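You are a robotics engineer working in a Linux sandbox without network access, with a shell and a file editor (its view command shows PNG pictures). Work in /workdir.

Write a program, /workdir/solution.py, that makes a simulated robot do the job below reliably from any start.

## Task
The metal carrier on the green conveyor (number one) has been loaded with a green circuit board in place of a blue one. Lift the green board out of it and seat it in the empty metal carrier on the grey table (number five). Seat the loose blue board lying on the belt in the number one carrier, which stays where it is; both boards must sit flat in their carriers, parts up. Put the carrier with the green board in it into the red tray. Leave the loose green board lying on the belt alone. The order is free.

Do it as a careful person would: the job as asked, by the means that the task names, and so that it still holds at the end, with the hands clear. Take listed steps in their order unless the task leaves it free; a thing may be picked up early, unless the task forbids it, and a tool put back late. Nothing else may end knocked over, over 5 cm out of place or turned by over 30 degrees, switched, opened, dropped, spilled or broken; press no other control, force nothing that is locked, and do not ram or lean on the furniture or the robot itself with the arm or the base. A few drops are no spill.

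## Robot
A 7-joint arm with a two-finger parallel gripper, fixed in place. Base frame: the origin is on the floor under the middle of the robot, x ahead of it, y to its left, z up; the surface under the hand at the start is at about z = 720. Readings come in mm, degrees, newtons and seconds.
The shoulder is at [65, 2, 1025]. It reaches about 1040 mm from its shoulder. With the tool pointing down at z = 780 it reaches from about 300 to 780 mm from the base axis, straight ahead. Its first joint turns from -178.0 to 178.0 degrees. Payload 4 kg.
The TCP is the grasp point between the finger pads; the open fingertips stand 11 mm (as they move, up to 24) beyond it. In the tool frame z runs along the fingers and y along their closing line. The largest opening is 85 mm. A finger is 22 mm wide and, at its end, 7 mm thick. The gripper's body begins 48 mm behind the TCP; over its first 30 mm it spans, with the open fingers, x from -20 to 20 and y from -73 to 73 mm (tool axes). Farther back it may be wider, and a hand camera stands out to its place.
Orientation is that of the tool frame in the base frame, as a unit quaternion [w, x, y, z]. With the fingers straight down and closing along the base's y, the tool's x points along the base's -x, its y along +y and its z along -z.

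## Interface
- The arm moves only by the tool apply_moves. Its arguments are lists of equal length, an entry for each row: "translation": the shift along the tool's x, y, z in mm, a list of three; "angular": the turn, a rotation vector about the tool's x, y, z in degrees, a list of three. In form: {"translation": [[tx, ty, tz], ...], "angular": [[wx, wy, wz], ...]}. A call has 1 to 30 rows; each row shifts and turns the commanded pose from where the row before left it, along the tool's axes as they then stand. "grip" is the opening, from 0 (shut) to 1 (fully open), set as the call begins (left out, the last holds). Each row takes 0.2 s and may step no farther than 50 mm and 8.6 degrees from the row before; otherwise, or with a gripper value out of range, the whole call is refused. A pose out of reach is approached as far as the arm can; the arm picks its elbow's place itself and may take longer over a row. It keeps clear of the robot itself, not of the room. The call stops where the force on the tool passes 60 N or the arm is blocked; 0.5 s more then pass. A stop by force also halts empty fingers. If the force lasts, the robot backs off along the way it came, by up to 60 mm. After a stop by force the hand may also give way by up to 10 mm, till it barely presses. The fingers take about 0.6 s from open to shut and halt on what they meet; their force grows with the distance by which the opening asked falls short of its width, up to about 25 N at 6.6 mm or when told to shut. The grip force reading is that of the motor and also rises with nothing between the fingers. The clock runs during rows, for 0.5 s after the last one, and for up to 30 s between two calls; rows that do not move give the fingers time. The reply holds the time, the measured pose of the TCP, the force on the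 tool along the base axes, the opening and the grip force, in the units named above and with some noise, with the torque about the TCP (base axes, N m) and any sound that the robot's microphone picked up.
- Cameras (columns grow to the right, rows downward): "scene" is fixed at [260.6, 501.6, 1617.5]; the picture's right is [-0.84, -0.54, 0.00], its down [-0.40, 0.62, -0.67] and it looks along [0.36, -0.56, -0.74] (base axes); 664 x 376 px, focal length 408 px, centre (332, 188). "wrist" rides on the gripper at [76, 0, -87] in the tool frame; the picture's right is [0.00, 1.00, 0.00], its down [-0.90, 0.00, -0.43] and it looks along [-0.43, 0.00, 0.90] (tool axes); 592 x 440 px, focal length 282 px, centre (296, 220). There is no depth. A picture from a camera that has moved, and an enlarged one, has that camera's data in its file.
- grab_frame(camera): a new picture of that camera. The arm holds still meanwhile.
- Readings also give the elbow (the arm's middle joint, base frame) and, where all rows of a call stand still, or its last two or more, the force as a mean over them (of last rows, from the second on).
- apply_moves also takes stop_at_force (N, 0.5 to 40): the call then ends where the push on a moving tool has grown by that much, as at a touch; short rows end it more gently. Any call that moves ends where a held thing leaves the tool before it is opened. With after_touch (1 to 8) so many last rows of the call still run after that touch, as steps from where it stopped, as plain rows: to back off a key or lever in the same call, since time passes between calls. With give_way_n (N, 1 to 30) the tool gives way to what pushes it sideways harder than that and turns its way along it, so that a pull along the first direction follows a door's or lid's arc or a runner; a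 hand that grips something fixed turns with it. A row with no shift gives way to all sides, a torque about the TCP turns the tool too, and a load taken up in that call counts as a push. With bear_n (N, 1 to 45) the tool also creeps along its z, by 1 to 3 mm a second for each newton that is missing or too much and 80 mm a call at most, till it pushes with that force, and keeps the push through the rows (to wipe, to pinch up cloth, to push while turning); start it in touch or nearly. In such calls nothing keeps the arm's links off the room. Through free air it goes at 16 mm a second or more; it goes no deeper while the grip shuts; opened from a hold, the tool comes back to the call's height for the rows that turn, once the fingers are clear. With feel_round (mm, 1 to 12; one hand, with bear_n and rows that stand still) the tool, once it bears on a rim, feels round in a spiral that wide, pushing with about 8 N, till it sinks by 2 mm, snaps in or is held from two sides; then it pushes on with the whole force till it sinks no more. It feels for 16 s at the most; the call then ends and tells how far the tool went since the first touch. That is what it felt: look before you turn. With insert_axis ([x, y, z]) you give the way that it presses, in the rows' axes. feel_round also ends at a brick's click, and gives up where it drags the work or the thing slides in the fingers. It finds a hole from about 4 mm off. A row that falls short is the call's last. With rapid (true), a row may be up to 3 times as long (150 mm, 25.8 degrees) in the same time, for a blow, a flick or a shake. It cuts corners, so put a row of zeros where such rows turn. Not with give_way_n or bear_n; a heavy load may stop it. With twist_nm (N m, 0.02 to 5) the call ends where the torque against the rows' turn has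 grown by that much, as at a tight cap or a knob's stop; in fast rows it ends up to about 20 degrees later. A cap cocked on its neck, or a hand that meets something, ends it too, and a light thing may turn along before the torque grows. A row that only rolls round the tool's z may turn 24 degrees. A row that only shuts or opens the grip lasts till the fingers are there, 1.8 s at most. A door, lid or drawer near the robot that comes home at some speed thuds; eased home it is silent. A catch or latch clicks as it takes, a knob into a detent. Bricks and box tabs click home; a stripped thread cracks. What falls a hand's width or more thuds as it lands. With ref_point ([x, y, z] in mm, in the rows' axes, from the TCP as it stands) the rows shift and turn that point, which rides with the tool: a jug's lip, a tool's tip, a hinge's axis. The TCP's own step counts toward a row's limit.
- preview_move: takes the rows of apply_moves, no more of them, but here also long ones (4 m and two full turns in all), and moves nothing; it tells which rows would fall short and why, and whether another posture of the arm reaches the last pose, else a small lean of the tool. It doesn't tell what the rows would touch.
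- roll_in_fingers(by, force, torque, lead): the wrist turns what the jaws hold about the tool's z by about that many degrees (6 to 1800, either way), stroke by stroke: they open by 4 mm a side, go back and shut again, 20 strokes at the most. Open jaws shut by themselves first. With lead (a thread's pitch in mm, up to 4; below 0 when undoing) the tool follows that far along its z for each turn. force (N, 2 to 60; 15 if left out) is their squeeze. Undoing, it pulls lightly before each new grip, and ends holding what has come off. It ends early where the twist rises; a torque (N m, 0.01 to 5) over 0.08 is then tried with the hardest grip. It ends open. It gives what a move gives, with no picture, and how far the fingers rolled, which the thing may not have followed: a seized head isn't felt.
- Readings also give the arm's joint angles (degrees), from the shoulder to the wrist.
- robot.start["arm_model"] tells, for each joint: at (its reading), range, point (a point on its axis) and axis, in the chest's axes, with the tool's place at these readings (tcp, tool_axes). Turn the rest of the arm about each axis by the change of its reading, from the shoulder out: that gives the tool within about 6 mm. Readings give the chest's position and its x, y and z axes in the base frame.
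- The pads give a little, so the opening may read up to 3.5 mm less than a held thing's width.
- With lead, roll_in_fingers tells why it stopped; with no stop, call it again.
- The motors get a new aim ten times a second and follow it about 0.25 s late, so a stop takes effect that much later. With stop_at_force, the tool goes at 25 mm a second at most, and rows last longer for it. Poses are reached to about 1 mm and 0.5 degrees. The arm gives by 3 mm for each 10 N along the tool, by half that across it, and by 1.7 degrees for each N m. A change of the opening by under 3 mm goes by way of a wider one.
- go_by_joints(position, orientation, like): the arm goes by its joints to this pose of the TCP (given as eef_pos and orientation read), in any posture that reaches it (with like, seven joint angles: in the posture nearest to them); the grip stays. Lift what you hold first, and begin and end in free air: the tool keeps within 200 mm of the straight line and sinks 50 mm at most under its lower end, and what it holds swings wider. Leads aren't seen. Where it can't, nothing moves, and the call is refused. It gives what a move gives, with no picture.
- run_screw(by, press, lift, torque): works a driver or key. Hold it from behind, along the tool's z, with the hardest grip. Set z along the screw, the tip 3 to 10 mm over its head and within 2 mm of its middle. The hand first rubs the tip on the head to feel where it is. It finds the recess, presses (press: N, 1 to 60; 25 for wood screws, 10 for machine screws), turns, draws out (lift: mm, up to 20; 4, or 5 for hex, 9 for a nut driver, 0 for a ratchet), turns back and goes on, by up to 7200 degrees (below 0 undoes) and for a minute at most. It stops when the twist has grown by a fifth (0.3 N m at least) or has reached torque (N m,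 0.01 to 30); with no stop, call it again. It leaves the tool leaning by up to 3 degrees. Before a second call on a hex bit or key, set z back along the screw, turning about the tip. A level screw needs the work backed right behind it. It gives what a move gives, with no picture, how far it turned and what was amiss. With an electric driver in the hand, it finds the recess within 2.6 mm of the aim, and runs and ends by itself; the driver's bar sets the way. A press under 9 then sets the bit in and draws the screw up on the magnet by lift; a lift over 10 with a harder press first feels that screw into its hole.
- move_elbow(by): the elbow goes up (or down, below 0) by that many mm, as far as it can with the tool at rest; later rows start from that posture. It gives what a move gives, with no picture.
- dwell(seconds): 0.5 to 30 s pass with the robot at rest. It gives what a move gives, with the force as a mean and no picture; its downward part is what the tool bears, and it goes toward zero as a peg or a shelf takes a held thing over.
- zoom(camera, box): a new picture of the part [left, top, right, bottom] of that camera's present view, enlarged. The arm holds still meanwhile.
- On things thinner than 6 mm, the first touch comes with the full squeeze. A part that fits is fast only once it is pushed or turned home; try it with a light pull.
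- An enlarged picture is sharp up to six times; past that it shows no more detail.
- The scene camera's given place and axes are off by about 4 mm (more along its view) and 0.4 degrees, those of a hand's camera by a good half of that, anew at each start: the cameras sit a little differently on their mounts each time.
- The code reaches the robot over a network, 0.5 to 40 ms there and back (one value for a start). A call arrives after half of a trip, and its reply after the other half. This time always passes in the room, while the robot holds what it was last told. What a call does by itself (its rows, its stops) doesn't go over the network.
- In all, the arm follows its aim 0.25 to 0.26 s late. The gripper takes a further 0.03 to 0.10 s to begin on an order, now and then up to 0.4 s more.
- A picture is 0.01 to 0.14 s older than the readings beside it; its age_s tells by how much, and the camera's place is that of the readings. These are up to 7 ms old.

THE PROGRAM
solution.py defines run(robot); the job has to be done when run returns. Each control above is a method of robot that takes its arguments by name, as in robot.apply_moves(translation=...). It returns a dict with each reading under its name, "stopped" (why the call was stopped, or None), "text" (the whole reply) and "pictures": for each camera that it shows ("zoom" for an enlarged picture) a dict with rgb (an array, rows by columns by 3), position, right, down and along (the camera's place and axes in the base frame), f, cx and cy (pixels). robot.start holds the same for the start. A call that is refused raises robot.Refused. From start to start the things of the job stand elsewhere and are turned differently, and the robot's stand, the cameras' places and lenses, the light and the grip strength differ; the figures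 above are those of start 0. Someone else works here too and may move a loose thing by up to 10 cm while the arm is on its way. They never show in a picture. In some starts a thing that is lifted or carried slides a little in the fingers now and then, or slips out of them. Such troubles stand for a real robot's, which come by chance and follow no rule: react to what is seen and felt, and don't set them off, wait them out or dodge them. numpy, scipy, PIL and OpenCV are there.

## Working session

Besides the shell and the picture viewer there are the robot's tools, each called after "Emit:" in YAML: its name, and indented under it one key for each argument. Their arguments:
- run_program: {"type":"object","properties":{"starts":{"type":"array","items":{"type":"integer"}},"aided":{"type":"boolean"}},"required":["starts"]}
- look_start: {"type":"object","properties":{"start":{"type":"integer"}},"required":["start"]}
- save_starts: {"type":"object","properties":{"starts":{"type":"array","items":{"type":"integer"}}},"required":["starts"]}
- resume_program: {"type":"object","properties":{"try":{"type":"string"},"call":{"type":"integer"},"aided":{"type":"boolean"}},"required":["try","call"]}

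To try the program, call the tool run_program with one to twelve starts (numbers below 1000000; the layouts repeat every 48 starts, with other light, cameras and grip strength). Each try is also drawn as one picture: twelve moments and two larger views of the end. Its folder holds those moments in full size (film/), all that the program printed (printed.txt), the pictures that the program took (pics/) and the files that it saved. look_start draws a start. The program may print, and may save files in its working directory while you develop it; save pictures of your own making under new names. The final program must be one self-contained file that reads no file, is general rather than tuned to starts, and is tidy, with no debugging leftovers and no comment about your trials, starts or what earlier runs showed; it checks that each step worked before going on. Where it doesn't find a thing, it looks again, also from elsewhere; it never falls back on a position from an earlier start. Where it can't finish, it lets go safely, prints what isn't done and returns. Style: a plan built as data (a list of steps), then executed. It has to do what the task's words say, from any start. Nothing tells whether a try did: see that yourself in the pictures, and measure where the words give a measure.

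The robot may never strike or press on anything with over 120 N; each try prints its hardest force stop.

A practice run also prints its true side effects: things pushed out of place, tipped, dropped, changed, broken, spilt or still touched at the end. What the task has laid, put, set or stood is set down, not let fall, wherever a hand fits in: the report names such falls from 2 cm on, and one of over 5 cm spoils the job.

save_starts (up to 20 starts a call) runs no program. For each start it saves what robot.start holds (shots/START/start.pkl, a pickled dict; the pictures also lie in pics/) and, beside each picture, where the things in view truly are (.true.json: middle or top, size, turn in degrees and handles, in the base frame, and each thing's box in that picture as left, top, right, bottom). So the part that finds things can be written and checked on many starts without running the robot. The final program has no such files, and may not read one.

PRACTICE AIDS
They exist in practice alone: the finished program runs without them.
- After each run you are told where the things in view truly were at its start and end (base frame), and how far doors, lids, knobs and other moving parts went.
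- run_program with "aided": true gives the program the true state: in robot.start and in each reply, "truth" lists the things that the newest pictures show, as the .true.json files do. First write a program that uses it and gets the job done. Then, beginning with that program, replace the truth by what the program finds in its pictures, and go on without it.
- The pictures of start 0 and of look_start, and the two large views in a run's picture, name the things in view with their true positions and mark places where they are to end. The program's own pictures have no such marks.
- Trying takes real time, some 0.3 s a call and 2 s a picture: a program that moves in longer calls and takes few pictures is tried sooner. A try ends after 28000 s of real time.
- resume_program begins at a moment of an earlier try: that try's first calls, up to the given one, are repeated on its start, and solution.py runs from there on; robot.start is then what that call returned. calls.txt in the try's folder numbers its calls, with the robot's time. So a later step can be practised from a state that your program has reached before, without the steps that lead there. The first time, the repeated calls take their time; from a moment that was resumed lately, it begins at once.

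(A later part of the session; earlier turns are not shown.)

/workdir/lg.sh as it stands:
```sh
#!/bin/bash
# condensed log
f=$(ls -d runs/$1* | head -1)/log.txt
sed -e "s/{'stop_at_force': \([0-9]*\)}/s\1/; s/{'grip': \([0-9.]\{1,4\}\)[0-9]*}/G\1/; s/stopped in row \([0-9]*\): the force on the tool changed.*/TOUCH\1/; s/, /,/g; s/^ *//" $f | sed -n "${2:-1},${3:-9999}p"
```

View /workdir/runs/026_start55/film.png

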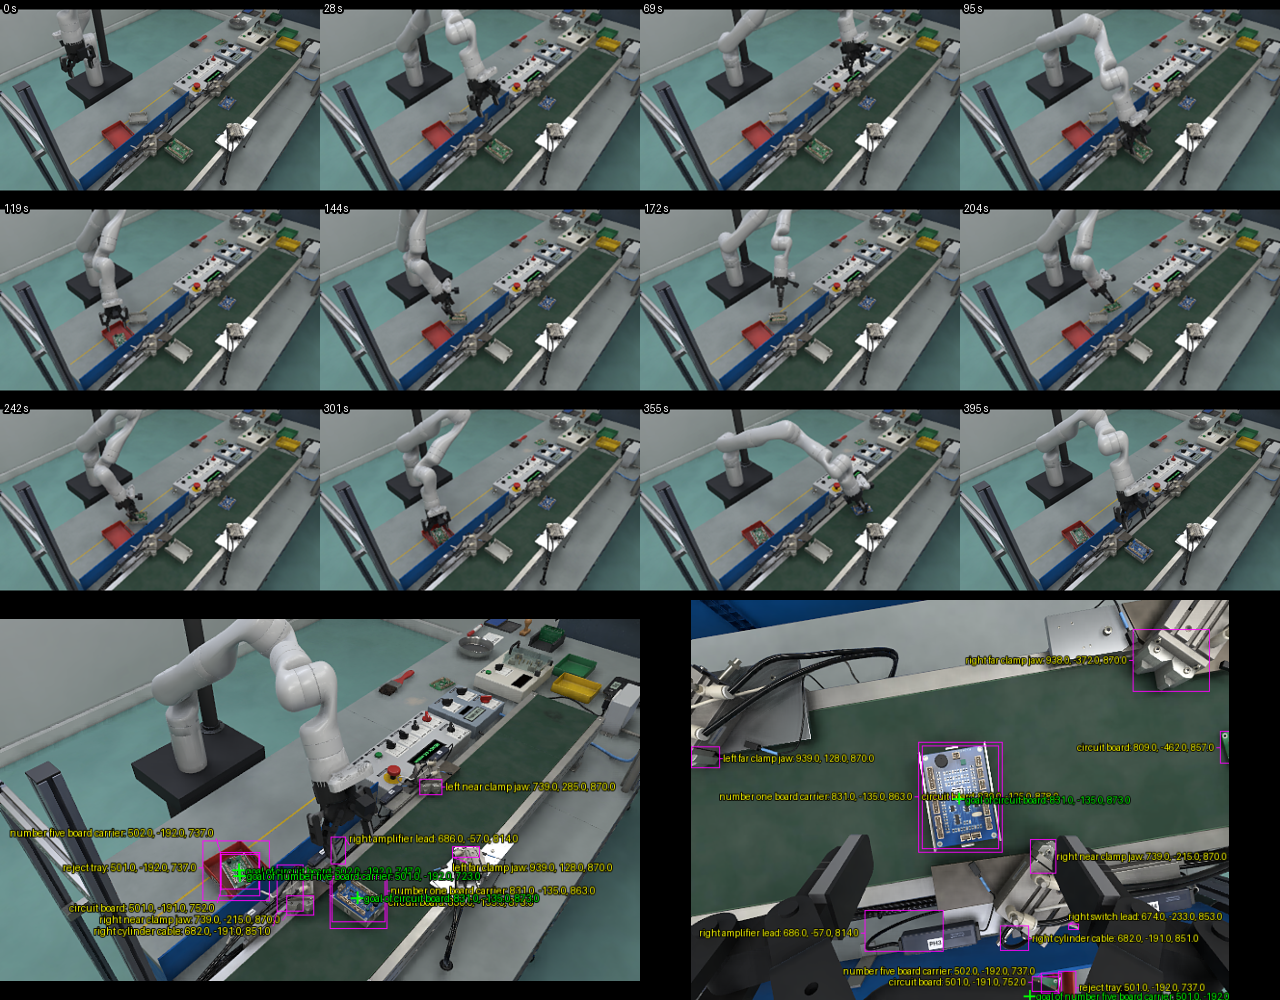

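Emit:
run_program:
  starts: [69,70,71,72,73,74,75,76,77,78,79,80]

```text
start 69: the program ran to its end; ended at 206 s after 110 calls; force stops 0; side effects: none; picture: runs/027_start69/film.png
truly, at the start (base frame, mm): circuit board middle [853.0, -57.0, 878.0], turned -90.0 degrees; seat of the number five carrier top [483.0, -93.0, 743.0], turned 7.0 degrees; circuit board middle [869.0, 237.0, 857.0], turned 156.0 degrees; seat of the number one carrier top [853.0, -57.0, 873.0], turned -90.0 degrees; number five board carrier middle [483.0, -93.0, 733.0], turned 7.0 degrees; reject tray top [452.0, -325.0, 723.0], turned 123.0 degrees; left second amplifier lead middle [691.0, 33.0, 846.0]
truly, at the end (base frame, mm): circuit board middle [452.0, -326.0, 752.0], turned -157.0 degrees; circuit board middle [852.0, -57.0, 878.0], turned 90.0 degrees; seat of the number one carrier top [852.0, -58.0, 873.0], turned -90.0 degrees; number five board carrier middle [451.0, -327.0, 737.0], turned 23.0 degrees; number one board carrier middle [852.0, -58.0, 863.0], turned -90.0 degrees; left far clamp jaw middle [938.0, 28.0, 870.0], slid to 0.0 (shut 0.0, open 55.0); left second amplifier lead middle [691.0, 33.0, 846.0]; right amplifier lead middle [686.0, -157.0, 814.0]; left near clamp jaw middle [739.0, 185.0, 870.0], slid to 0.3 (shut 0.0, open 60.0); right near clamp jaw middle [739.0, -315.0, 870.0], slid to 0.3 (shut 0.0, open 60.0); right cylinder cable middle [682.0, -291.0, 851.0]; right switch lead middle [674.0, -333.0, 853.0]; circuit board middle [832.0, -384.0, 857.0], turned -82.0 degrees; red emergency stop middle [595.0, 235.0, 799.0], slid to 0.0 (shut 0.0, open 8.0)
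truly, parts that move: black stop button slides from 0 (shut) to 5 (open) mm: -0 at the start, -0 to -0 on the way, -0 at the end; red emergency stop slides from 0 (shut) to 8 (open) mm: 0 at the start, 0 to 0 on the way, 0 at the end; left near clamp jaw slides from 0 (shut) to 60 (open) mm: 0.3 at the start, 0.3 to 0.3 on the way, 0.3 at the end; green start button slides from 0 (shut) to 5 (open) mm: -0 at the start, -0 to -0 on the way, -0 at the end; right near clamp jaw slides from 0 (shut) to 60 (open) mm: 0.3 at the start, 0.3 to 0.3 on the way, 0.3 at the end; left far clamp jaw slides from 0 (shut) to 55 (open) mm: 0 at the start, 0 to 0 on the way, 0 at the end; right far clamp jaw slides from 0 (shut) to 55 (open) mm: 0 at the start, 0 to 0 on the way, 0 at the end; station selector turns from 0 (shut) to 120 (open) degrees: 60 at the start, 60 to 60 on the way, 60 at the end

start 70: the program ran to its end; ended at 208 s after 98 calls; force stops 0; side effects: none; picture: runs/027_start70/film.png
truly, at the start (base frame, mm): circuit board middle [853.0, -240.0, 878.0], turned -90.0 degrees; seat of the number five carrier top [474.0, -171.0, 743.0], turned -164.0 degrees; circuit board middle [891.0, 85.0, 857.0], turned 130.0 degrees; seat of the number one carrier top [853.0, -240.0, 873.0], turned -90.0 degrees; number five board carrier middle [474.0, -171.0, 733.0], turned -164.0 degrees; reject tray top [447.0, -509.0, 723.0], turned -140.0 degrees
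truly, at the end (base frame, mm): circuit board middle [447.0, -509.0, 752.0], turned -60.0 degrees; seat of the number five carrier top [448.0, -508.0, 747.0], turned -60.0 degrees; circuit board middle [852.0, -240.0, 878.0], turned 90.0 degrees; seat of the number one carrier top [851.0, -241.0, 873.0], turned -90.0 degrees; number five board carrier middle [448.0, -508.0, 737.0], turned -60.0 degrees; reject tray top [447.0, -509.0, 723.0], turned -140.0 degrees; number one board carrier middle [851.0, -241.0, 863.0], turned -90.0 degrees; left far clamp jaw middle [938.0, -72.0, 870.0], slid to 0.0 (shut 0.0, open 55.0); right amplifier lead middle [686.0, -257.0, 814.0]; right near clamp jaw middle [739.0, -415.0, 870.0], slid to 0.3 (shut 0.0, open 60.0); left second amplifier lead middle [691.0, -67.0, 846.0]; right switch lead middle [674.0, -433.0, 853.0]; right fibre loop middle [690.0, -490.0, 829.0]; left near clamp jaw middle [739.0, 85.0, 870.0], slid to 0.3 (shut 0.0, open 60.0); left switch lead middle [674.0, 67.0, 853.0]; circuit board middle [832.0, -567.0, 857.0], turned -82.0 degrees
truly, parts that move: black stop button slides from 0 (shut) to 5 (open) mm: -0 at the start, -0 to -0 on the way, -0 at the end; red emergency stop slides from 0 (shut) to 8 (open) mm: 0 at the start, 0 to 0 on the way, 0 at the end; left near clamp jaw slides from 0 (shut) to 60 (open) mm: 0.3 at the start, 0.3 to 0.3 on the way, 0.3 at the end; green start button slides from 0 (shut) to 5 (open) mm: -0 at the start, -0 to -0 on the way, -0 at the end; station selector turns from 0 (shut) to 120 (open) degrees: 60 at the start, 60 to 60 on the way, 60 at the end; right near clamp jaw slides from 0 (shut) to 60 (open) mm: 0.3 at the start, 0.3 to 0.3 on the way, 0.3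 at the end; left far clamp jaw slides from 0 (shut) to 55 (open) mm: 0 at the start, 0 to 0 on the way, 0 at the end; right far clamp jaw slides from 0 (shut) to 55 (open) mm: 0 at the start, 0 to 0 on the way, 0 at the end

start 71: the program ran to its end; ended at 293 s after 158 calls; force stops 0; side effects: none; picture: runs/027_start71/film.png
truly, at the start (base frame, mm): circuit board middle [853.0, -149.0, 878.0], turned -90.0 degrees; seat of the number five carrier top [487.0, 118.0, 743.0], turned -136.0 degrees; circuit board middle [817.0, -5.0, 857.0], turned 4.0 degrees; seat of the number one carrier top [853.0, -149.0, 873.0], turned -90.0 degrees; number five board carrier middle [487.0, 118.0, 733.0], turned -136.0 degrees; reject tray top [513.0, -129.0, 723.0], turned -92.0 degrees
truly, at the end (base frame, mm): circuit board middle [509.0, -91.0, 730.0], turned -93.0 degrees; seat of the number five carrier top [487.0, 118.0, 743.0], turned -136.0 degrees; circuit board middle [853.0, -151.0, 878.0], turned 90.0 degrees; seat of the number one carrier top [852.0, -152.0, 873.0], turned -90.0 degrees; number five board carrier middle [487.0, 118.0, 733.0], turned -136.0 degrees; reject tray top [513.0, -137.0, 723.0], turned -93.0 degrees; number one board carrier middle [852.0, -152.0, 863.0], turned -90.0 degrees; right near clamp jaw middle [739.0, -165.0, 870.0], slid to 0.3 (shut 0.0, open 60.0); right cylinder cable middle [682.0, -141.0, 851.0]; right switch lead middle [674.0, -183.0, 853.0]; right far clamp jaw middle [938.0, -322.0, 870.0], slid to 0.0 (shut 0.0, open 55.0); right amplifier lead middle [686.0, -7.0, 814.0]; circuit board middle [832.0, -476.0, 857.0], turned -82.0 degrees; reject tray middle [513.0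, -137.0, 737.0], turned -93.0 degrees
truly, parts that move: right near clamp jaw slides from 0 (shut) to 60 (open) mm: 0.3 at the start, 0.3 to 0.3 on the way, 0.3 at the end; right far clamp jaw slides from 0 (shut) to 55 (open) mm: 0 at the start, 0 to 0 on the way, 0 at the end; left far clamp jaw slides from 0 (shut) to 55 (open) mm: 0 at the start, 0 to 0 on the way, 0 at the end
  did not work: the green board slipped out of the fingers
  did not work: the green board has turned over
  did not work: the fingers did not close on the overturned green board
  did not work: the fingers did not close on the overturned green board
  did not work: the fingers did not close on the overturned green board
  given up for now: no better place for the overturned green board can be reached
  did not work: the blue board slipped out of the fingers
  given up for now: no better place for the overturned green board can be reached
  given up for now: no better place for the overturned green board can be reached
  did not work: the blue board slipped out of the fingers
  given up for now: no better place for the overturned green board can be reached
  given up for now: no better place for the overturned green board can be reached
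NOT DONE: have the green board parts up
NOT DONE: seat the green board in carrier five
NOT DONE: put carrier five into the red tray
NOT DONE: inspect the work

start 72: the program ran to its end; ended at 372 s after 191 calls; force stops 0; side effects: none; picture: runs/027_start72/film.png
truly, at the start (base frame, mm): circuit board middle [853.0, -255.0, 878.0], turned -90.0 degrees; seat of the number five carrier top [469.0, -56.0, 743.0], turned 119.0 degrees; circuit board middle [876.0, 115.0, 857.0], turned -79.0 degrees; seat of the number one carrier top [853.0, -255.0, 873.0], turned -90.0 degrees; number five board carrier middle [469.0, -56.0, 733.0], turned 119.0 degrees; reject tray top [448.0, -311.0, 723.0], turned 148.0 degrees; green start button middle [500.0, 190.0, 779.0], slid to -0.0 (shut 0.0, open 5.0); black stop button middle [500.0, 130.0, 779.0], slid to -0.0 (shut 0.0, open 5.0); station selector middle [500.0, 255.0, 784.0], turned to 60.0 degrees (shut 0.0, open 120.0); red emergency stop middle [595.0, 135.0, 799.0], slid to 0.0 (shut 0.0, open 8.0); left cylinder cable middle [682.0, 109.0, 851.0]; left switch lead middle [674.0, 67.0, 853.0]; speed dial middle [500.0, 325.0, 784.0], turned to 60.0 degrees (shut 0.0, open 120.0); left near clamp jaw middle [739.0, 85.0, 870.0], slid to 0.3 (shut 0.0, open 60.0)
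truly, at the end (base frame, mm): circuit board middle [448.0, -312.0, 752.0], turned -132.0 degrees; seat of the number five carrier top [448.0, -313.0, 747.0], turned 48.0 degrees; circuit board middle [853.0, -257.0, 878.0], turned -90.0 degrees; seat of the number one carrier top [853.0, -258.0, 873.0], turned -90.0 degrees; number five board carrier middle [448.0, -313.0, 737.0], turned 48.0 degrees; reject tray top [448.0, -311.0, 723.0], turned 148.0 degrees; number one board carrier middle [853.0, -258.0, 863.0], turned -90.0 degrees; right near clamp jaw middle [739.0, -415.0, 870.0], slid to 0.3 (shut 0.0, open 60.0); right amplifier lead middle [686.0, -257.0, 814.0]; left far clamp jaw middle [938.0, -72.0, 870.0], slid to 0.0 (shut 0.0, open 55.0); right cylinder cable middle [682.0, -391.0, 851.0]; right switch lead middle [674.0, -433.0, 853.0]; right fibre loop middle [690.0, -490.0, 829.0]; circuit board middle [832.0, -582.0, 857.0], turned -82.0 degrees; right far clamp jaw middle [938.0, -572.0, 870.0], slid to 0.0 (shut 0.0, open 55.0); left near clamp jaw middle [739.0, 85.0, 870.0], slid to 0.3 (shut 0.0, open 60.0)
truly, parts that move: green start button slides from 0 (shut) to 5 (open) mm: -0 at the start, -0 to -0 on the way, -0 at the end; black stop button slides from 0 (shut) to 5 (open) mm: -0 at the start, -0 to -0 on the way, -0 at the end; station selector turns from 0 (shut) to 120 (open) degrees: 60 at the start, 60 to 60 on the way, 60 at the end; red emergency stop slides from 0 (shut) to 8 (open) mm: 0 at the start, 0 to 0 on the way, 0 at the end; speed dial turns from 0 (shut) to 120 (open) degrees: 60 at the start, 60 to 60 on the way, 60 at the end; left near clamp jaw slides from 0 (shut) to 60 (open) mm: 0.3 at the start,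 0.3 to 0.3 on the way, 0.3 at the end; right near clamp jaw slides from 0 (shut) to 60 (open) mm: 0.3 at the start, 0.3 to 0.3 on the way, 0.3 at the end; left far clamp jaw slides from 0 (shut) to 55 (open) mm: 0 at the start, 0 to 0 on the way, 0 at the end
  did not work: carrier five slipped out of the fingers
  did not work: the blue board slipped out of the fingers
  did not work: the blue board slipped out of the fingers

start 73: the program ran to its end; ended at 219 s after 122 calls; force stops 0; side effects: none; picture: runs/027_start73/film.png
truly, at the start (base frame, mm): circuit board middle [853.0, -84.0, 878.0], turned -90.0 degrees; seat of the number five carrier top [468.0, 168.0, 743.0], turned 162.0 degrees; circuit board middle [792.0, 259.0, 857.0], turned -160.0 degrees; seat of the number one carrier top [853.0, -84.0, 873.0], turned -90.0 degrees; number five board carrier middle [468.0, 168.0, 733.0], turned 162.0 degrees; reject tray top [493.0, -92.0, 723.0], turned -158.0 degrees; right switch lead middle [674.0, -133.0, 853.0]; right cylinder cable middle [682.0, -91.0, 851.0]
truly, at the end (base frame, mm): circuit board middle [484.0, -97.0, 752.0], turned -77.0 degrees; seat of the number five carrier top [484.0, -98.0, 747.0], turned 103.0 degrees; circuit board middle [852.0, -84.0, 878.0], turned 90.0 degrees; seat of the number one carrier top [851.0, -85.0, 873.0], turned -90.0 degrees; number five board carrier middle [484.0, -98.0, 737.0], turned 103.0 degrees; reject tray top [493.0, -92.0, 723.0], turned -158.0 degrees; number one board carrier middle [851.0, -85.0, 863.0], turned -90.0 degrees; right near clamp jaw middle [739.0, -115.0, 870.0], slid to 0.3 (shut 0.0, open 60.0); right cylinder cable middle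 [682.0, -91.0, 851.0]; right switch lead middle [674.0, -133.0, 853.0]; right far clamp jaw middle [938.0, -272.0, 870.0], slid to 0.0 (shut 0.0, open 55.0); right amplifier lead middle [686.0, 43.0, 814.0]; left far clamp jaw middle [939.0, 228.0, 870.0], slid to 0.0 (shut 0.0, open 55.0); circuit board middle [832.0, -411.0, 857.0], turned -82.0 degrees; reject tray middle [493.0, -92.0, 737.0], turned -158.0 degrees
truly, parts that move: right near clamp jaw slides from 0 (shut) to 60 (open) mm: 0.3 at the start, 0.3 to 0.3 on the way, 0.3 at the end; left far clamp jaw slides from 0 (shut) to 55 (open) mm: 0 at the start, 0 to 0 on the way, 0 at the end; right far clamp jaw slides from 0 (shut) to 55 (open) mm: 0 at the start, 0 to 0 on the way, 0 at the end; left near clamp jaw slides from 0 (shut) to 60 (open) mm: 0.3 at the start, 0.3 to 0.3 on the way, 0.3 at the end; red emergency stop slides from 0 (shut) to 8 (open) mm: 0 at the start, 0 to 0 on the way, 0 at the end

start 74: the program ran to its end; ended at 265 s after 138 calls; force stops 0; side effects: none; picture: runs/027_start74/film.png
truly, at the start (base frame, mm): circuit board middle [853.0, -154.0, 878.0], turned -90.0 degrees; seat of the number five carrier top [526.0, -52.0, 743.0], turned 8.0 degrees; circuit board middle [850.0, 170.0, 857.0], turned 9.0 degrees; seat of the number one carrier top [853.0, -154.0, 873.0], turned -90.0 degrees; number five board carrier middle [526.0, -52.0, 733.0], turned 8.0 degrees; reject tray top [470.0, -227.0, 723.0], turned -102.0 degrees; left switch lead middle [674.0, 167.0, 853.0]; black stop button middle [500.0, 230.0, 779.0], slid to -0.0 (shut 0.0, open 5.0); left cylinder cable middle [682.0, 209.0, 851.0]; red emergency stop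 middle [595.0, 235.0, 799.0], slid to 0.0 (shut 0.0, open 8.0); green start button middle [500.0, 290.0, 779.0], slid to -0.0 (shut 0.0, open 5.0); left fibre loop middle [689.0, 111.0, 830.0]; left near clamp jaw middle [739.0, 185.0, 870.0], slid to 0.3 (shut 0.0, open 60.0); left second amplifier lead middle [691.0, 33.0, 846.0]; station selector middle [500.0, 355.0, 784.0], turned to 60.0 degrees (shut 0.0, open 120.0)
truly, at the end (base frame, mm): circuit board middle [470.0, -227.0, 752.0], turned 158.0 degrees; seat of the number five carrier top [470.0, -227.0, 747.0], turned -22.0 degrees; circuit board middle [853.0, -155.0, 878.0], turned 90.0 degrees; seat of the number one carrier top [853.0, -156.0, 873.0], turned -90.0 degrees; number five board carrier middle [470.0, -227.0, 737.0], turned -22.0 degrees; number one board carrier middle [853.0, -156.0, 863.0], turned -90.0 degrees; right near clamp jaw middle [739.0, -315.0, 870.0], slid to 0.3 (shut 0.0, open 60.0); right amplifier lead middle [686.0, -157.0, 814.0]; left far clamp jaw middle [938.0, 28.0, 870.0], slid to 0.0 (shut 0.0, open 55.0); right cylinder cable middle [682.0, -291.0, 851.0]; right switch lead middle [674.0, -333.0, 853.0]; circuit board middle [832.0, -481.0, 857.0], turned -82.0 degrees; right far clamp jaw middle [938.0, -472.0, 870.0], slid to 0.0 (shut 0.0, open 55.0); left near clamp jaw middle [739.0, 185.0, 870.0], slid to 0.3 (shut 0.0, open 60.0); left switch lead middle [674.0, 167.0, 853.0]; left cylinder cable middle [682.0, 209.0, 851.0]
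truly, parts that move: black stop button slides from 0 (shut) to 5 (open) mm: -0 at the start, -0 to -0 on the way, -0 at the end; red emergency stop slides from 0 (shut) to 8 (open) mm: 0 at the start, 0 to 0 on the way, 0 at the end; green start button slides from 0 (shut) to 5 (open) mm: -0 at the start, -0 to -0 on the way, -0 at the end; left near clamp jaw slides from 0 (shut) to 60 (open) mm: 0.3 at the start, 0.3 to 0.3 on the way, 0.3 at the end; station selector turns from 0 (shut) to 120 (open) degrees: 60 at the start, 60 to 60 on the way, 60 at the end; right near clamp jaw slides from 0 (shut) to 60 (open) mm: 0.3 at the start, 0.3 to 0.3 on the way, 0.3 at the end; left far clamp jaw slides from 0 (shut) to 55 (open) mm: 0 at the start, 0 to 0 on the way, 0 at the end; right far clamp jaw slides from 0 (shut) to 55 (open) mm: 0 at the start, 0 to 0 on the way, 0 at the end

start 75: the program ran to its end; ended at 294 s after 129 calls; force stops 0; side effects: none; picture: runs/027_start75/film.png
truly, at the start (base frame, mm): circuit board middle [853.0, -296.0, 878.0], turned -90.0 degrees; seat of the number five carrier top [457.0, -15.0, 743.0], turned -49.0 degrees; circuit board middle [892.0, 84.0, 857.0], turned 56.0 degrees; seat of the number one carrier top [853.0, -296.0, 873.0], turned -90.0 degrees; number five board carrier middle [457.0, -15.0, 733.0], turned -49.0 degrees; reject tray top [505.0, -234.0, 723.0], turned -111.0 degrees; left switch lead middle [674.0, 67.0, 853.0]; left second amplifier lead middle [691.0, -67.0, 846.0]; left fibre loop middle [689.0, 11.0, 830.0]; left cylinder cable middle [682.0, 109.0, 851.0]; black stop button middle [500.0, 130.0, 779.0], slid to -0.0 (shut 0.0, open 5.0); red emergency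 stop middle [595.0, 135.0, 799.0], slid to 0.0 (shut 0.0, open 8.0); left near clamp jaw middle [739.0, 85.0, 870.0], slid to 0.3 (shut 0.0, open 60.0); green start button middle [500.0, 190.0, 779.0], slid to -0.0 (shut 0.0, open 5.0); station selector middle [500.0, 255.0, 784.0], turned to 60.0 degrees (shut 0.0, open 120.0); reject tray middle [505.0, -234.0, 737.0], turned -111.0 degrees
truly, at the end (base frame, mm): circuit board middle [505.0, -234.0, 752.0], turned -31.0 degrees; seat of the number five carrier top [505.0, -233.0, 747.0], turned -31.0 degrees; circuit board middle [853.0, -296.0, 878.0], turned 90.0 degrees; seat of the number one carrier top [853.0, -296.0, 873.0], turned -90.0 degrees; number five board carrier middle [505.0, -233.0, 737.0], turned -31.0 degrees; reject tray top [505.0, -234.0, 723.0], turned -111.0 degrees; number one board carrier middle [853.0, -296.0, 863.0], turned -90.0 degrees; right near clamp jaw middle [739.0, -415.0, 870.0], slid to 0.3 (shut 0.0, open 60.0); right cylinder cable middle [682.0, -391.0, 851.0]; right amplifier lead middle [686.0, -257.0, 814.0]; right switch lead middle [674.0, -433.0, 853.0]; left far clamp jaw middle [938.0, -72.0, 870.0], slid to 0.0 (shut 0.0, open 55.0); right fibre loop middle [690.0, -490.0, 829.0]; right far clamp jaw middle [938.0, -572.0, 870.0], slid to 0.0 (shut 0.0, open 55.0); circuit board middle [832.0, -623.0, 857.0], turned -82.0 degrees; left near clamp jaw middle [739.0, 85.0, 870.0], slid to 0.3 (shut 0.0, open 60.0)
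truly, parts that move: black stop button slides from 0 (shut) to 5 (open) mm: -0 at the start, -0 to -0 on the way, -0 at the end; red emergency stop slides from 0 (shut) to 8 (open) mm: 0 at the start, 0 to 0 on the way, 0 at the end; left near clamp jaw slides from 0 (shut) to 60 (open) mm: 0.3 at the start, 0.3 to 0.3 on the way, 0.3 at the end; green start button slides from 0 (shut) to 5 (open) mm: -0 at the start, -0 to -0 on the way, -0 at the end; station selector turns from 0 (shut) to 120 (open) degrees: 60 at the start, 60 to 60 on the way, 60 at the end; right near clamp jaw slides from 0 (shut) to 60 (open) mm: 0.3 at the start, 0.3 to 0.3 on the way, 0.3 at the end; left far clamp jaw slides from 0 (shut) to 55 (open) mm: 0 at the start, 0 to 0 on the way, 0 at the end; right far clamp jaw slides from 0 (shut) to 55 (open) mm: 0 at the start, 0 to 0 on the way, 0 at the end
  did not work: carrier five slipped out of the fingers

start 76: the program ran to its end; ended at 299 s after 161 calls; force stops 0; side effects: none; picture: runs/027_start76/film.png
truly, at the start (base frame, mm): circuit board middle [853.0, -65.0, 878.0], turned -90.0 degrees; seat of the number five carrier top [485.0, 318.0, 743.0], turned 120.0 degrees; circuit board middle [849.0, 74.0, 857.0], turned 12.0 degrees; seat of the number one carrier top [853.0, -65.0, 873.0], turned -90.0 degrees; number five board carrier middle [485.0, 318.0, 733.0], turned 120.0 degrees; reject tray top [472.0, -219.0, 723.0], turned 176.0 degrees
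truly, at the end (base frame, mm): circuit board middle [473.0, -219.0, 752.0], turned -104.0 degrees; seat of the number five carrier top [473.0, -219.0, 747.0], turned 76.0 degrees; circuit board middle [852.0, -63.0, 878.0], turned 91.0 degrees; seat of the number one carrier top [852.0, -62.0, 873.0], turned -89.0 degrees; number five board carrier middle [473.0, -219.0, 737.0], turned 76.0 degrees; reject tray top [472.0, -219.0, 723.0], turned 176.0 degrees; number one board carrier middle [852.0, -62.0, 863.0], turned -89.0 degrees; right near clamp jaw middle [739.0, -115.0, 870.0], slid to 0.3 (shut 0.0, open 60.0); right cylinder cable middle [682.0, -91.0, 851.0]; right switch lead middle [674.0, -133.0, 853.0]; right amplifier lead middle [686.0, 43.0, 814.0]; right far clamp jaw middle [938.0, -272.0, 870.0], slid to 0.0 (shut 0.0, open 55.0); left far clamp jaw middle [939.0, 228.0, 870.0], slid to 0.0 (shut 0.0, open 55.0); circuit board middle [832.0, -392.0, 857.0], turned -82.0 degrees
truly, parts that move: right near clamp jaw slides from 0 (shut) to 60 (open) mm: 0.3 at the start, 0.3 to 0.3 on the way, 0.3 at the end; black stop button slides from 0 (shut) to 5 (open) mm: -0 at the start, -0 to -0 on the way, -0 at the end; red emergency stop slides from 0 (shut) to 8 (open) mm: 0 at the start, 0 to 0 on the way, 0 at the end; left near clamp jaw slides from 0 (shut) to 60 (open) mm: 0.3 at the start, 0.3 to 0.3 on the way, 0.3 at the end; green start button slides from 0 (shut) to 5 (open) mm: -0 at the start, -0 to -0 on the way, -0 at the end; station selector turns from 0 (shut) to 120 (open) degrees: 60 at the start, 60 to 60 on the way, 60 at the end; left far clamp jaw slides from 0 (shut) to 55 (open) mm: 0 at the start, 0 to 0 on the way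, 0 at the end; right far clamp jaw slides from 0 (shut) to 55 (open) mm: 0 at the start, 0 to 0 on the way, 0 at the end
  did not work: stopped in row 8: the held thing left the tool; the commanded pose is now the measured one
  did not work: the green board slipped out of the fingers

start 77: the program ran to its end; ended at 247 s after 144 calls; force stops 0; side effects: none; picture: runs/027_start77/film.png
truly, at the start (base frame, mm): circuit board middle [853.0, -3.0, 878.0], turned -90.0 degrees; seat of the number five carrier top [505.0, 174.0, 743.0], turned -60.0 degrees; circuit board middle [800.0, 276.0, 857.0], turned 155.0 degrees; seat of the number one carrier top [853.0, -3.0, 873.0], turned -90.0 degrees; number five board carrier middle [505.0, 174.0, 733.0], turned -60.0 degrees; reject tray top [517.0, -16.0, 723.0], turned 78.0 degrees
truly, at the end (base frame, mm): circuit board middle [518.0, -16.0, 752.0], turned 178.0 degrees; seat of the number five carrier top [517.0, -16.0, 747.0], turned 177.0 degrees; circuit board middle [853.0, -2.0, 878.0], turned 90.0 degrees; seat of the number one carrier top [853.0, -1.0, 873.0], turned -90.0 degrees; number five board carrier middle [517.0, -16.0, 737.0], turned 177.0 degrees; reject tray top [517.0, -16.0, 723.0], turned 78.0 degrees; number one board carrier middle [853.0, -1.0, 863.0], turned -90.0 degrees; right near clamp jaw middle [739.0, -115.0, 870.0], slid to 0.3 (shut 0.0, open 60.0); right cylinder cable middle [682.0, -91.0, 851.0]; right amplifier lead middle [686.0, 43.0, 814.0]; right switch lead middle [674.0, -133.0, 853.0]; left far clamp jaw middle [939.0, 228.0, 870.0], slid to 0.0 (shut 0.0, open 55.0); right far clamp jaw middle [938.0, -272.0, 870.0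], slid to 0.0 (shut 0.0, open 55.0); reject tray middle [517.0, -16.0, 737.0], turned 78.0 degrees; left near clamp jaw middle [739.0, 385.0, 870.0], slid to 0.3 (shut 0.0, open 60.0); left switch lead middle [674.0, 367.0, 853.0]
truly, parts that move: right near clamp jaw slides from 0 (shut) to 60 (open) mm: 0.3 at the start, 0.3 to 0.3 on the way, 0.3 at the end; left far clamp jaw slides from 0 (shut) to 55 (open) mm: 0 at the start, 0 to 0 on the way, 0 at the end; right far clamp jaw slides from 0 (shut) to 55 (open) mm: 0 at the start, 0 to 0 on the way, 0 at the end; left near clamp jaw slides from 0 (shut) to 60 (open) mm: 0.3 at the start, 0.3 to 0.3 on the way, 0.3 at the end
  did not work: carrier five slipped out of the fingers
  did not work: the blue board slipped out of the fingers

start 78: the program ran to its end; ended at 200 s after 110 calls; force stops 0; side effects: none; picture: runs/027_start78/film.png
truly, at the start (base frame, mm): circuit board middle [853.0, -73.0, 878.0], turned -90.0 degrees; seat of the number five carrier top [512.0, 159.0, 743.0], turned 20.0 degrees; circuit board middle [828.0, 34.0, 857.0], turned 74.0 degrees; seat of the number one carrier top [853.0, -73.0, 873.0], turned -90.0 degrees; number five board carrier middle [512.0, 159.0, 733.0], turned 20.0 degrees; reject tray top [455.0, -82.0, 723.0], turned 151.0 degrees; left second amplifier lead middle [691.0, 233.0, 846.0]; left switch lead middle [674.0, 367.0, 853.0]; left fibre loop middle [689.0, 311.0, 830.0]; left cylinder cable middle [682.0, 409.0, 851.0]; left near clamp jaw middle [739.0, 385.0, 870.0], slid to 0.3 (shut 0.0, open 60.0); right amplifier lead middle [686.0, 43.0, 814.0]; red emergency stop middle [595.0, 435.0, 799.0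], slid to 0.0 (shut 0.0, open 8.0); black stop button middle [500.0, 430.0, 779.0], slid to -0.0 (shut 0.0, open 5.0); green start button middle [500.0, 490.0, 779.0], slid to -0.0 (shut 0.0, open 5.0); right cylinder cable middle [682.0, -91.0, 851.0]
truly, at the end (base frame, mm): circuit board middle [455.0, -81.0, 752.0], turned 52.0 degrees; seat of the number five carrier top [455.0, -81.0, 747.0], turned -128.0 degrees; circuit board middle [852.0, -74.0, 878.0], turned 90.0 degrees; seat of the number one carrier top [852.0, -75.0, 873.0], turned -90.0 degrees; number five board carrier middle [455.0, -81.0, 737.0], turned -128.0 degrees; reject tray top [455.0, -82.0, 723.0], turned 151.0 degrees; number one board carrier middle [852.0, -75.0, 863.0], turned -90.0 degrees; right near clamp jaw middle [739.0, -115.0, 870.0], slid to 0.3 (shut 0.0, open 60.0); right cylinder cable middle [682.0, -91.0, 851.0]; right switch lead middle [674.0, -133.0, 853.0]; right amplifier lead middle [686.0, 43.0, 814.0]; right far clamp jaw middle [938.0, -272.0, 870.0], slid to 0.0 (shut 0.0, open 55.0); circuit board middle [832.0, -400.0, 857.0], turned -82.0 degrees; left second amplifier lead middle [691.0, 233.0, 846.0]
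truly, parts that move: left near clamp jaw slides from 0 (shut) to 60 (open) mm: 0.3 at the start, 0.3 to 0.3 on the way, 0.3 at the end; red emergency stop slides from 0 (shut) to 8 (open) mm: 0 at the start, 0 to 0 on the way, 0 at the end; black stop button slides from 0 (shut) to 5 (open) mm: -0 at the start, -0 to -0 on the way, -0 at the end; green start button slides from 0 (shut) to 5 (open) mm: -0 at the start, -0 to -0 on the way, -0 at the end; right near clamp jaw slides from 0 (shut) to 60 (open) mm: 0.3 at the start, 0.3 to 0.3 on the way, 0.3 at the end; left far clamp jaw slides from 0 (shut) to 55 (open) mm: 0 at the start, 0 to 0 on the way, 0 at the end; right far clamp jaw slides from 0 (shut) to 55 (open) mm: 0 at the start, 0 to 0 on the way, 0 at the end; station selector turns from 0 (shut) to 120 (open) degrees: 60 at the start, 60 to 60 on the way, 60 at the end
  did not work: carrier five slipped out of the fingers

start 79: the program ran to its end; ended at 286 s after 162 calls; force stops 0; side effects: none; picture: runs/027_start79/film.png
truly, at the start (base frame, mm): circuit board middle [853.0, -175.0, 878.0], turned -90.0 degrees; seat of the number five carrier top [482.0, 13.0, 744.0], turned 144.0 degrees; circuit board middle [878.0, 68.0, 857.0], turned 76.0 degrees; seat of the number one carrier top [853.0, -175.0, 873.0], turned -90.0 degrees; number five board carrier middle [482.0, 13.0, 734.0], turned 144.0 degrees; reject tray top [497.0, -319.0, 723.0], turned -67.0 degrees; station selector middle [500.0, 255.0, 784.0], turned to 60.0 degrees (shut 0.0, open 120.0); green start button middle [500.0, 190.0, 779.0], slid to -0.0 (shut 0.0, open 5.0); speed dial middle [500.0, 325.0, 784.0], turned to 60.0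 degrees (shut 0.0, open 120.0); black stop button middle [500.0, 130.0, 779.0], slid to -0.0 (shut 0.0, open 5.0); red emergency stop middle [595.0, 135.0, 799.0], slid to 0.0 (shut 0.0, open 8.0); direction switch middle [500.0, 395.0, 784.0], turned to 90.0 degrees (shut 0.0, open 90.0); left cylinder cable middle [682.0, 109.0, 851.0]
truly, at the end (base frame, mm): circuit board middle [498.0, -319.0, 752.0], turned -167.0 degrees; seat of the number five carrier top [497.0, -318.0, 747.0], turned 14.0 degrees; circuit board middle [852.0, -175.0, 878.0], turned 90.0 degrees; seat of the number one carrier top [852.0, -174.0, 873.0], turned -90.0 degrees; number five board carrier middle [497.0, -318.0, 737.0], turned 14.0 degrees; reject tray top [497.0, -319.0, 723.0], turned -67.0 degrees; number one board carrier middle [852.0, -174.0, 863.0], turned -90.0 degrees; left far clamp jaw middle [938.0, -72.0, 870.0], slid to 0.0 (shut 0.0, open 55.0); left second amplifier lead middle [691.0, -67.0, 846.0]; right amplifier lead middle [686.0, -257.0, 814.0]; right near clamp jaw middle [739.0, -415.0, 870.0], slid to 0.3 (shut 0.0, open 60.0); left near clamp jaw middle [739.0, 85.0, 870.0], slid to 0.3 (shut 0.0, open 60.0); right cylinder cable middle [682.0, -391.0, 851.0]; right switch lead middle [674.0, -433.0, 853.0]; left cylinder cable middle [682.0, 109.0, 851.0]; circuit board middle [832.0, -502.0, 857.0], turned -82.0 degrees
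truly, parts that move: station selector turns from 0 (shut) to 120 (open) degrees: 60 at the start, 60 to 60 on the way, 60 at the end; green start button slides from 0 (shut) to 5 (open) mm: -0 at the start, -0 to -0 on the way, -0 at the end; speed dial turns from 0 (shut) to 120 (open) degrees: 60 at the start, 60 to 60 on the way, 60 at the end; black stop button slides from 0 (shut) to 5 (open) mm: -0 at the start, -0 to -0 on the way, -0 at the end; red emergency stop slides from 0 (shut) to 8 (open) mm: 0 at the start, 0 to 0 on the way, 0 at the end; direction switch turns from 0 (shut) to 90 (open) degrees: 90 at the start, 90 to 90 on the way, 90 at the end; left near clamp jaw slides from 0 (shut) to 60 (open) mm: 0.3 at the start, 0.3 to 0.3 on the way, 0.3 at the end; right near clamp jaw slides from 0 (shut) to 60 (open) mm: 0.3 at the start, 0.3 to 0.3 on the way, 0.3 at the end
  did not work: carrier five slipped out of the fingers
  did not work: carrier five has moved

start 80: the program ran to its end; ended at 223 s after 119 calls; force stops 0; side effects: none; picture: runs/027_start80/film.png
truly, at the start (base frame, mm): circuit board middle [853.0, -207.0, 878.0], turned -90.0 degrees; seat of the number five carrier top [473.0, -3.0, 743.0], turned -22.0 degrees; circuit board middle [879.0, 107.0, 857.0], turned -127.0 degrees; seat of the number one carrier top [853.0, -207.0, 873.0], turned -90.0 degrees; number five board carrier middle [473.0, -3.0, 733.0], turned -22.0 degrees; reject tray top [453.0, -467.0, 723.0], turned -179.0 degrees; right cylinder cable middle [682.0, -391.0, 851.0]
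truly, at the end (base frame, mm): circuit board middle [454.0, -468.0, 752.0], turned -99.0 degrees; seat of the number five carrier top [454.0, -468.0, 747.0], turned -99.0 degrees; circuit board middle [854.0, -207.0, 878.0], turned -90.0 degrees; seat of the number one carrier top [854.0, -207.0, 873.0], turned -90.0 degrees; number five board carrier middle [454.0, -468.0, 737.0], turned -99.0 degrees; reject tray top [453.0, -467.0, 723.0], turned -179.0 degrees; number one board carrier middle [854.0, -207.0, 863.0], turned -90.0 degrees; left far clamp jaw middle [938.0, -72.0, 870.0], slid to 0.0 (shut 0.0, open 55.0); right amplifier lead middle [686.0, -257.0, 814.0]; left second amplifier lead middle [691.0, -67.0, 846.0]; right near clamp jaw middle [739.0, -415.0, 870.0], slid to 0.3 (shut 0.0, open 60.0); right cylinder cable middle [682.0, -391.0, 851.0]; right switch lead middle [674.0, -433.0, 853.0]; left near clamp jaw middle [739.0, 85.0, 870.0], slid to 0.3 (shut 0.0, open 60.0); circuit board middle [832.0, -534.0, 857.0], turned -82.0 degrees
truly, parts that move: black stop button slides from 0 (shut) to 5 (open) mm: -0 at the start, -0 to -0 on the way, -0 at the end; red emergency stop slides from 0 (shut) to 8 (open) mm: 0 at the start, 0 to 0 on the way, 0 at the end; left near clamp jaw slides from 0 (shut) to 60 (open) mm: 0.3 at the start, 0.3 to 0.3 on the way, 0.3 at the end; green start button slides from 0 (shut) to 5 (open) mm: -0 at the start, -0 to -0 on the way, -0 at the end; station selector turns from 0 (shut) to 120 (open) degrees: 60 at the start, 60 to 60 on the way, 60 at the end; right near clamp jaw slides from 0 (shut) to 60 (open) mm: 0.3 at the start, 0.3 to 0.3 on the way, 0.3 at the end; left far clamp jaw slides from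 0 (shut) to 55 (open) mm: 0 at the start, 0 to 0 on the way, 0 at the end; right far clamp jaw slides from 0 (shut) to 55 (open) mm: 0 at the start, 0 to 0 on the way, 0 at the end
  did not work: carrier one has moved
```

```bash
cd /workdir; ./lg.sh 027_start71 | awk '/seat the green/{f=1} /given up/{exit} f' | grep -v '^sweep' | grep -v 'board q0.[01]' | grep -v '^PRINT q0.00' | cut -c1-150 | sed -n '12,75p'
```

```text
#27 t68 n0 {'by': -27.572325829066358} [851.2,-149.6,909.3] F[-0.4,-0.3,-0.1] g53.8 q[-1,63,42,39,-48,64,29]  
#28 t70 n0 {'by': -17.52632701173252} [851.1,-149.6,908.8] F[-0.6,0.0,-0.6] g53.8 q[1,65,52,39,-58,67,31]  
#29 t73 n30  [584.8,-152.1,959.6] F[-1.0,0.0,-0.3] g0.0 q[17,30,57,103,-54,48,64] stopped in row 16: the held thing left the tool; the command heard: 
#30 t75 n8  [586.7,-152.7,988.9] F[0.5,-0.2,0.5] g0.0 q[19,28,59,100,-50,52,60]  
#31 t77 n3 G1.0 [586.8,-152.7,988.9] F[-0.1,-0.1,0.2] g85.0 q[19,28,59,100,-50,52,60]  
did not work: the green board slipped out of the fingers
find what has slipped
#32 t80 n10  [559.9,-152.6,804.7] F[-0.3,-0.2,0.0] g85.0 q[3,41,38,116,-87,33,100]  
#34 t82 n5  [559.2,-152.8,884.4] F[0.7,0.2,0.1] g85.0 q[9,32,46,113,-66,37,81]  
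L23 back q0.96 (508.6 -85.7 724.7 y86.6 t0.9) from (506.7 -92.9 720.0 y84.7 t0.0) s3.2
did not work: the green board has turned over
find what has slipped
#49 t99 n0 {'by': -21.70769488041128} [559.4,-152.1,883.7] F[-0.2,0.0,-0.2] g85.0 q[17,38,60,114,-74,47,85]  
#50 t100 n6  [517.6,-88.1,810.9] F[0.5,0.3,-0.1] g85.0 q[28,42,56,129,-100,35,94]  
L24 back q0.95 (508.7 -85.4 724.6 y86.6 t0.6) from (508.6 -85.7 724.7 y86.6 t0.9) s3.1
have the green board parts up
PICK green back w62 m0.17 at (508.6 -85.4 724.0 y86.6 t0.0) tips 2.0 tool (505.3 -85.2 746.4 y176.6 t10.0)
#52 t108 n3 G1.0 [517.9,-88.2,811.2] F[0.3,0.9,-0.5] g85.0 q[28,42,56,129,-100,35,94]  
#53 t110 n5  [499.9,-87.4,816.0] F[0.0,-0.5,-0.3] g85.0 q[29,46,63,116,-65,49,67]  
L25 back q0.95 (508.7 -85.6 724.5 y86.6 t0.7) from (508.6 -85.4 724.0 y86.6 t0.0) s3.3
#55 t112 n3 G0.89 [499.9,-87.3,816.1] F[0.4,0.5,-0.3] g76.4 q[28,46,63,116,-65,49,68]  
#56 t113 n4  [506.0,-85.9,781.5] F[-0.4,-0.2,0.5] g76.4 q[26,50,58,116,-70,46,72]  
#57 t115 n7 s5 [504.2,-85.5,759.9] F[0.4,-0.9,-0.9] g76.4 q[24,52,56,117,-75,44,76]  
#58 t116 n5 s5 [504.1,-86.1,747.0] F[-0.6,0.3,1.1] g76.4 q[23,53,54,117,-78,44,78]  
#59 t117 n1 s5 [504.2,-85.9,747.2] F[0.7,-0.2,0.1] g76.4 q[23,53,54,117,-78,44,78]  
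#60 t118 n1 s5 [505.0,-84.9,746.2] F[-1.2,0.0,0.1] g76.4 q[23,53,54,117,-78,43,78]  
#61 t124 n3 G0.0 [505.1,-85.2,746.7] F[-0.4,0.2,0.4] g64.5 q[24,53,54,117,-77,43,77]  
#62 t125 n3 G0.89 [505.0,-85.4,746.7] F[-0.3,0.0,0.0] g76.8 q[24,53,54,117,-77,43,77]  
#63 t128 n10  [504.9,-85.8,780.8] F[0.1,0.5,-0.2] g76.8 q[26,49,58,116,-70,45,72]  
did not work: the fingers did not close on the overturned green board
have the green board parts up
PICK green back w62 m0.11 at (508.6 -85.6 724.0 y86.6 t0.0) tips 2.0 tool (505.3 -85.4 746.4 y176.6 t10.0)
#64 t135 n3 G1.0 [504.8,-85.9,780.8] F[-0.2,0.1,0.7] g85.2 q[26,49,58,116,-70,45,72]  
#65 t136 n4  [502.6,-87.1,815.9] F[0.5,-0.8,-0.3] g85.2 q[28,46,62,116,-64,48,67]  
L26 back q0.96 (508.6 -87.6 724.3 y86.8 t0.5) from (508.6 -85.6 724.0 y86.6 t0.0) s3.3
#67 t138 n3 G0.89 [502.6,-87.1,815.8] F[-0.2,0.0,-1.2] g76.2 q[28,46,62,116,-64,48,67]  
#68 t139 n4  [505.2,-87.6,782.2] F[-0.2,0.2,-0.4] g76.2 q[26,50,59,116,-70,46,72]  
#69 t141 n7 s5 [505.5,-87.8,760.9] F[-0.5,-0.4,-1.4] g76.2 q[24,52,56,117,-74,44,75]  
#70 t143 n5 s5 [504.5,-87.3,746.4] F[1.3,-0.4,0.3] g76.2 q[23,53,54,117,-77,43,77]  
#71 t144 n1 s5 [504.5,-87.2,746.6] F[-0.2,1.0,-0.5] g76.2 q[23,53,54,117,-77,43,77]  
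#72 t144 n1 s5 [505.7,-86.1,745.8] F[-0.7,0.0,0.0] g76.2 q[23,53,54,117,-77,43,77]  
#73 t145 n1 s5 [504.7,-87.1,745.8] F[0.0,0.6,-1.2] g76.2 q[22,53,53,117,-78,43,79]  
#74 t151 n3 G0.0 [504.8,-87.0,746.1] F[0.5,-0.6,0.1] g64.7 q[22,53,53,117,-78,43,78]  
#75 t152 n3 G0.89 [504.8,-87.0,746.1] F[-0.1,0.7,0.0] g76.6 q[22,53,53,117,-78,43,78]  
#76 t155 n10  [504.5,-88.2,781.2] F[0.3,-0.5,0.0] g76.6 q[25,49,58,117,-71,46,73]  
did not work: the fingers did not close on the overturned green board
have the green board parts up
PICK green back w62 m0.00 at (508.5 -87.6 724.0 y86.8 t0.0) tips 2.0 tool (480.3 -86.0 746.4 y176.8 t10.0)
#77 t159 n3 G1.0 [504.5,-88.4,781.0] F[0.4,0.1,1.2] g85.1 q[25,49,58,117,-71,46,73]  
#78 t161 n4  [502.2,-88.8,815.8] F[-0.8,-0.5,-0.4] g85.1 q[28,46,62,116,-64,48,68]  
L27 back q0.95 (508.3 -89.4 724.3 y87.1 t0.6) from (508.5 -87.6 724.0 y86.8 t0.0) s3.3
#80 t162 n3 G0.89 [502.2,-88.5,815.8] F[0.0,0.4,-0.7] g76.4 q[28,46,62,116,-64,48,67]  
#81 t163 n4  [480.4,-87.0,782.2] F[0.2,0.5,0.2] g76.4 q[25,48,58,121,-72,44,77]  
#82 t165 n7 s5 [480.4,-89.0,760.2] F[-0.2,-1.4,0.9] g76.4 q[23,50,55,121,-76,42,80]  
#83 t167 n5 s5 [480.8,-87.5,746.4] F[0.5,0.7,0.1] g76.4 q[22,51,53,121,-80,41,83]  
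#84 t168 n1 s5 [480.2,-87.9,746.3] F[0.7,1.2,-0.2] g76.4 q[22,51,53,122,-80,41,83]  
#85 t174 n3 G0.0 [480.5,-87.8,746.4] F[0.2,0.4,0.0] g65.1 q[22,51,53,122,-80,41,84]  
#86 t175 n3 G0.89 [480.5,-87.9,746.4] F[-0.1,-0.1,-0.8] g76.6 q[22,51,53,122,-80,41,84]  
#87 t177 n10  [479.6,-88.1,780.6] F[-0.8,-0.7,0.0] g76.6 q[25,47,58,121,-73,43,78]  
did not work: the fingers did not close on the overturned green board
have the green board parts up
```

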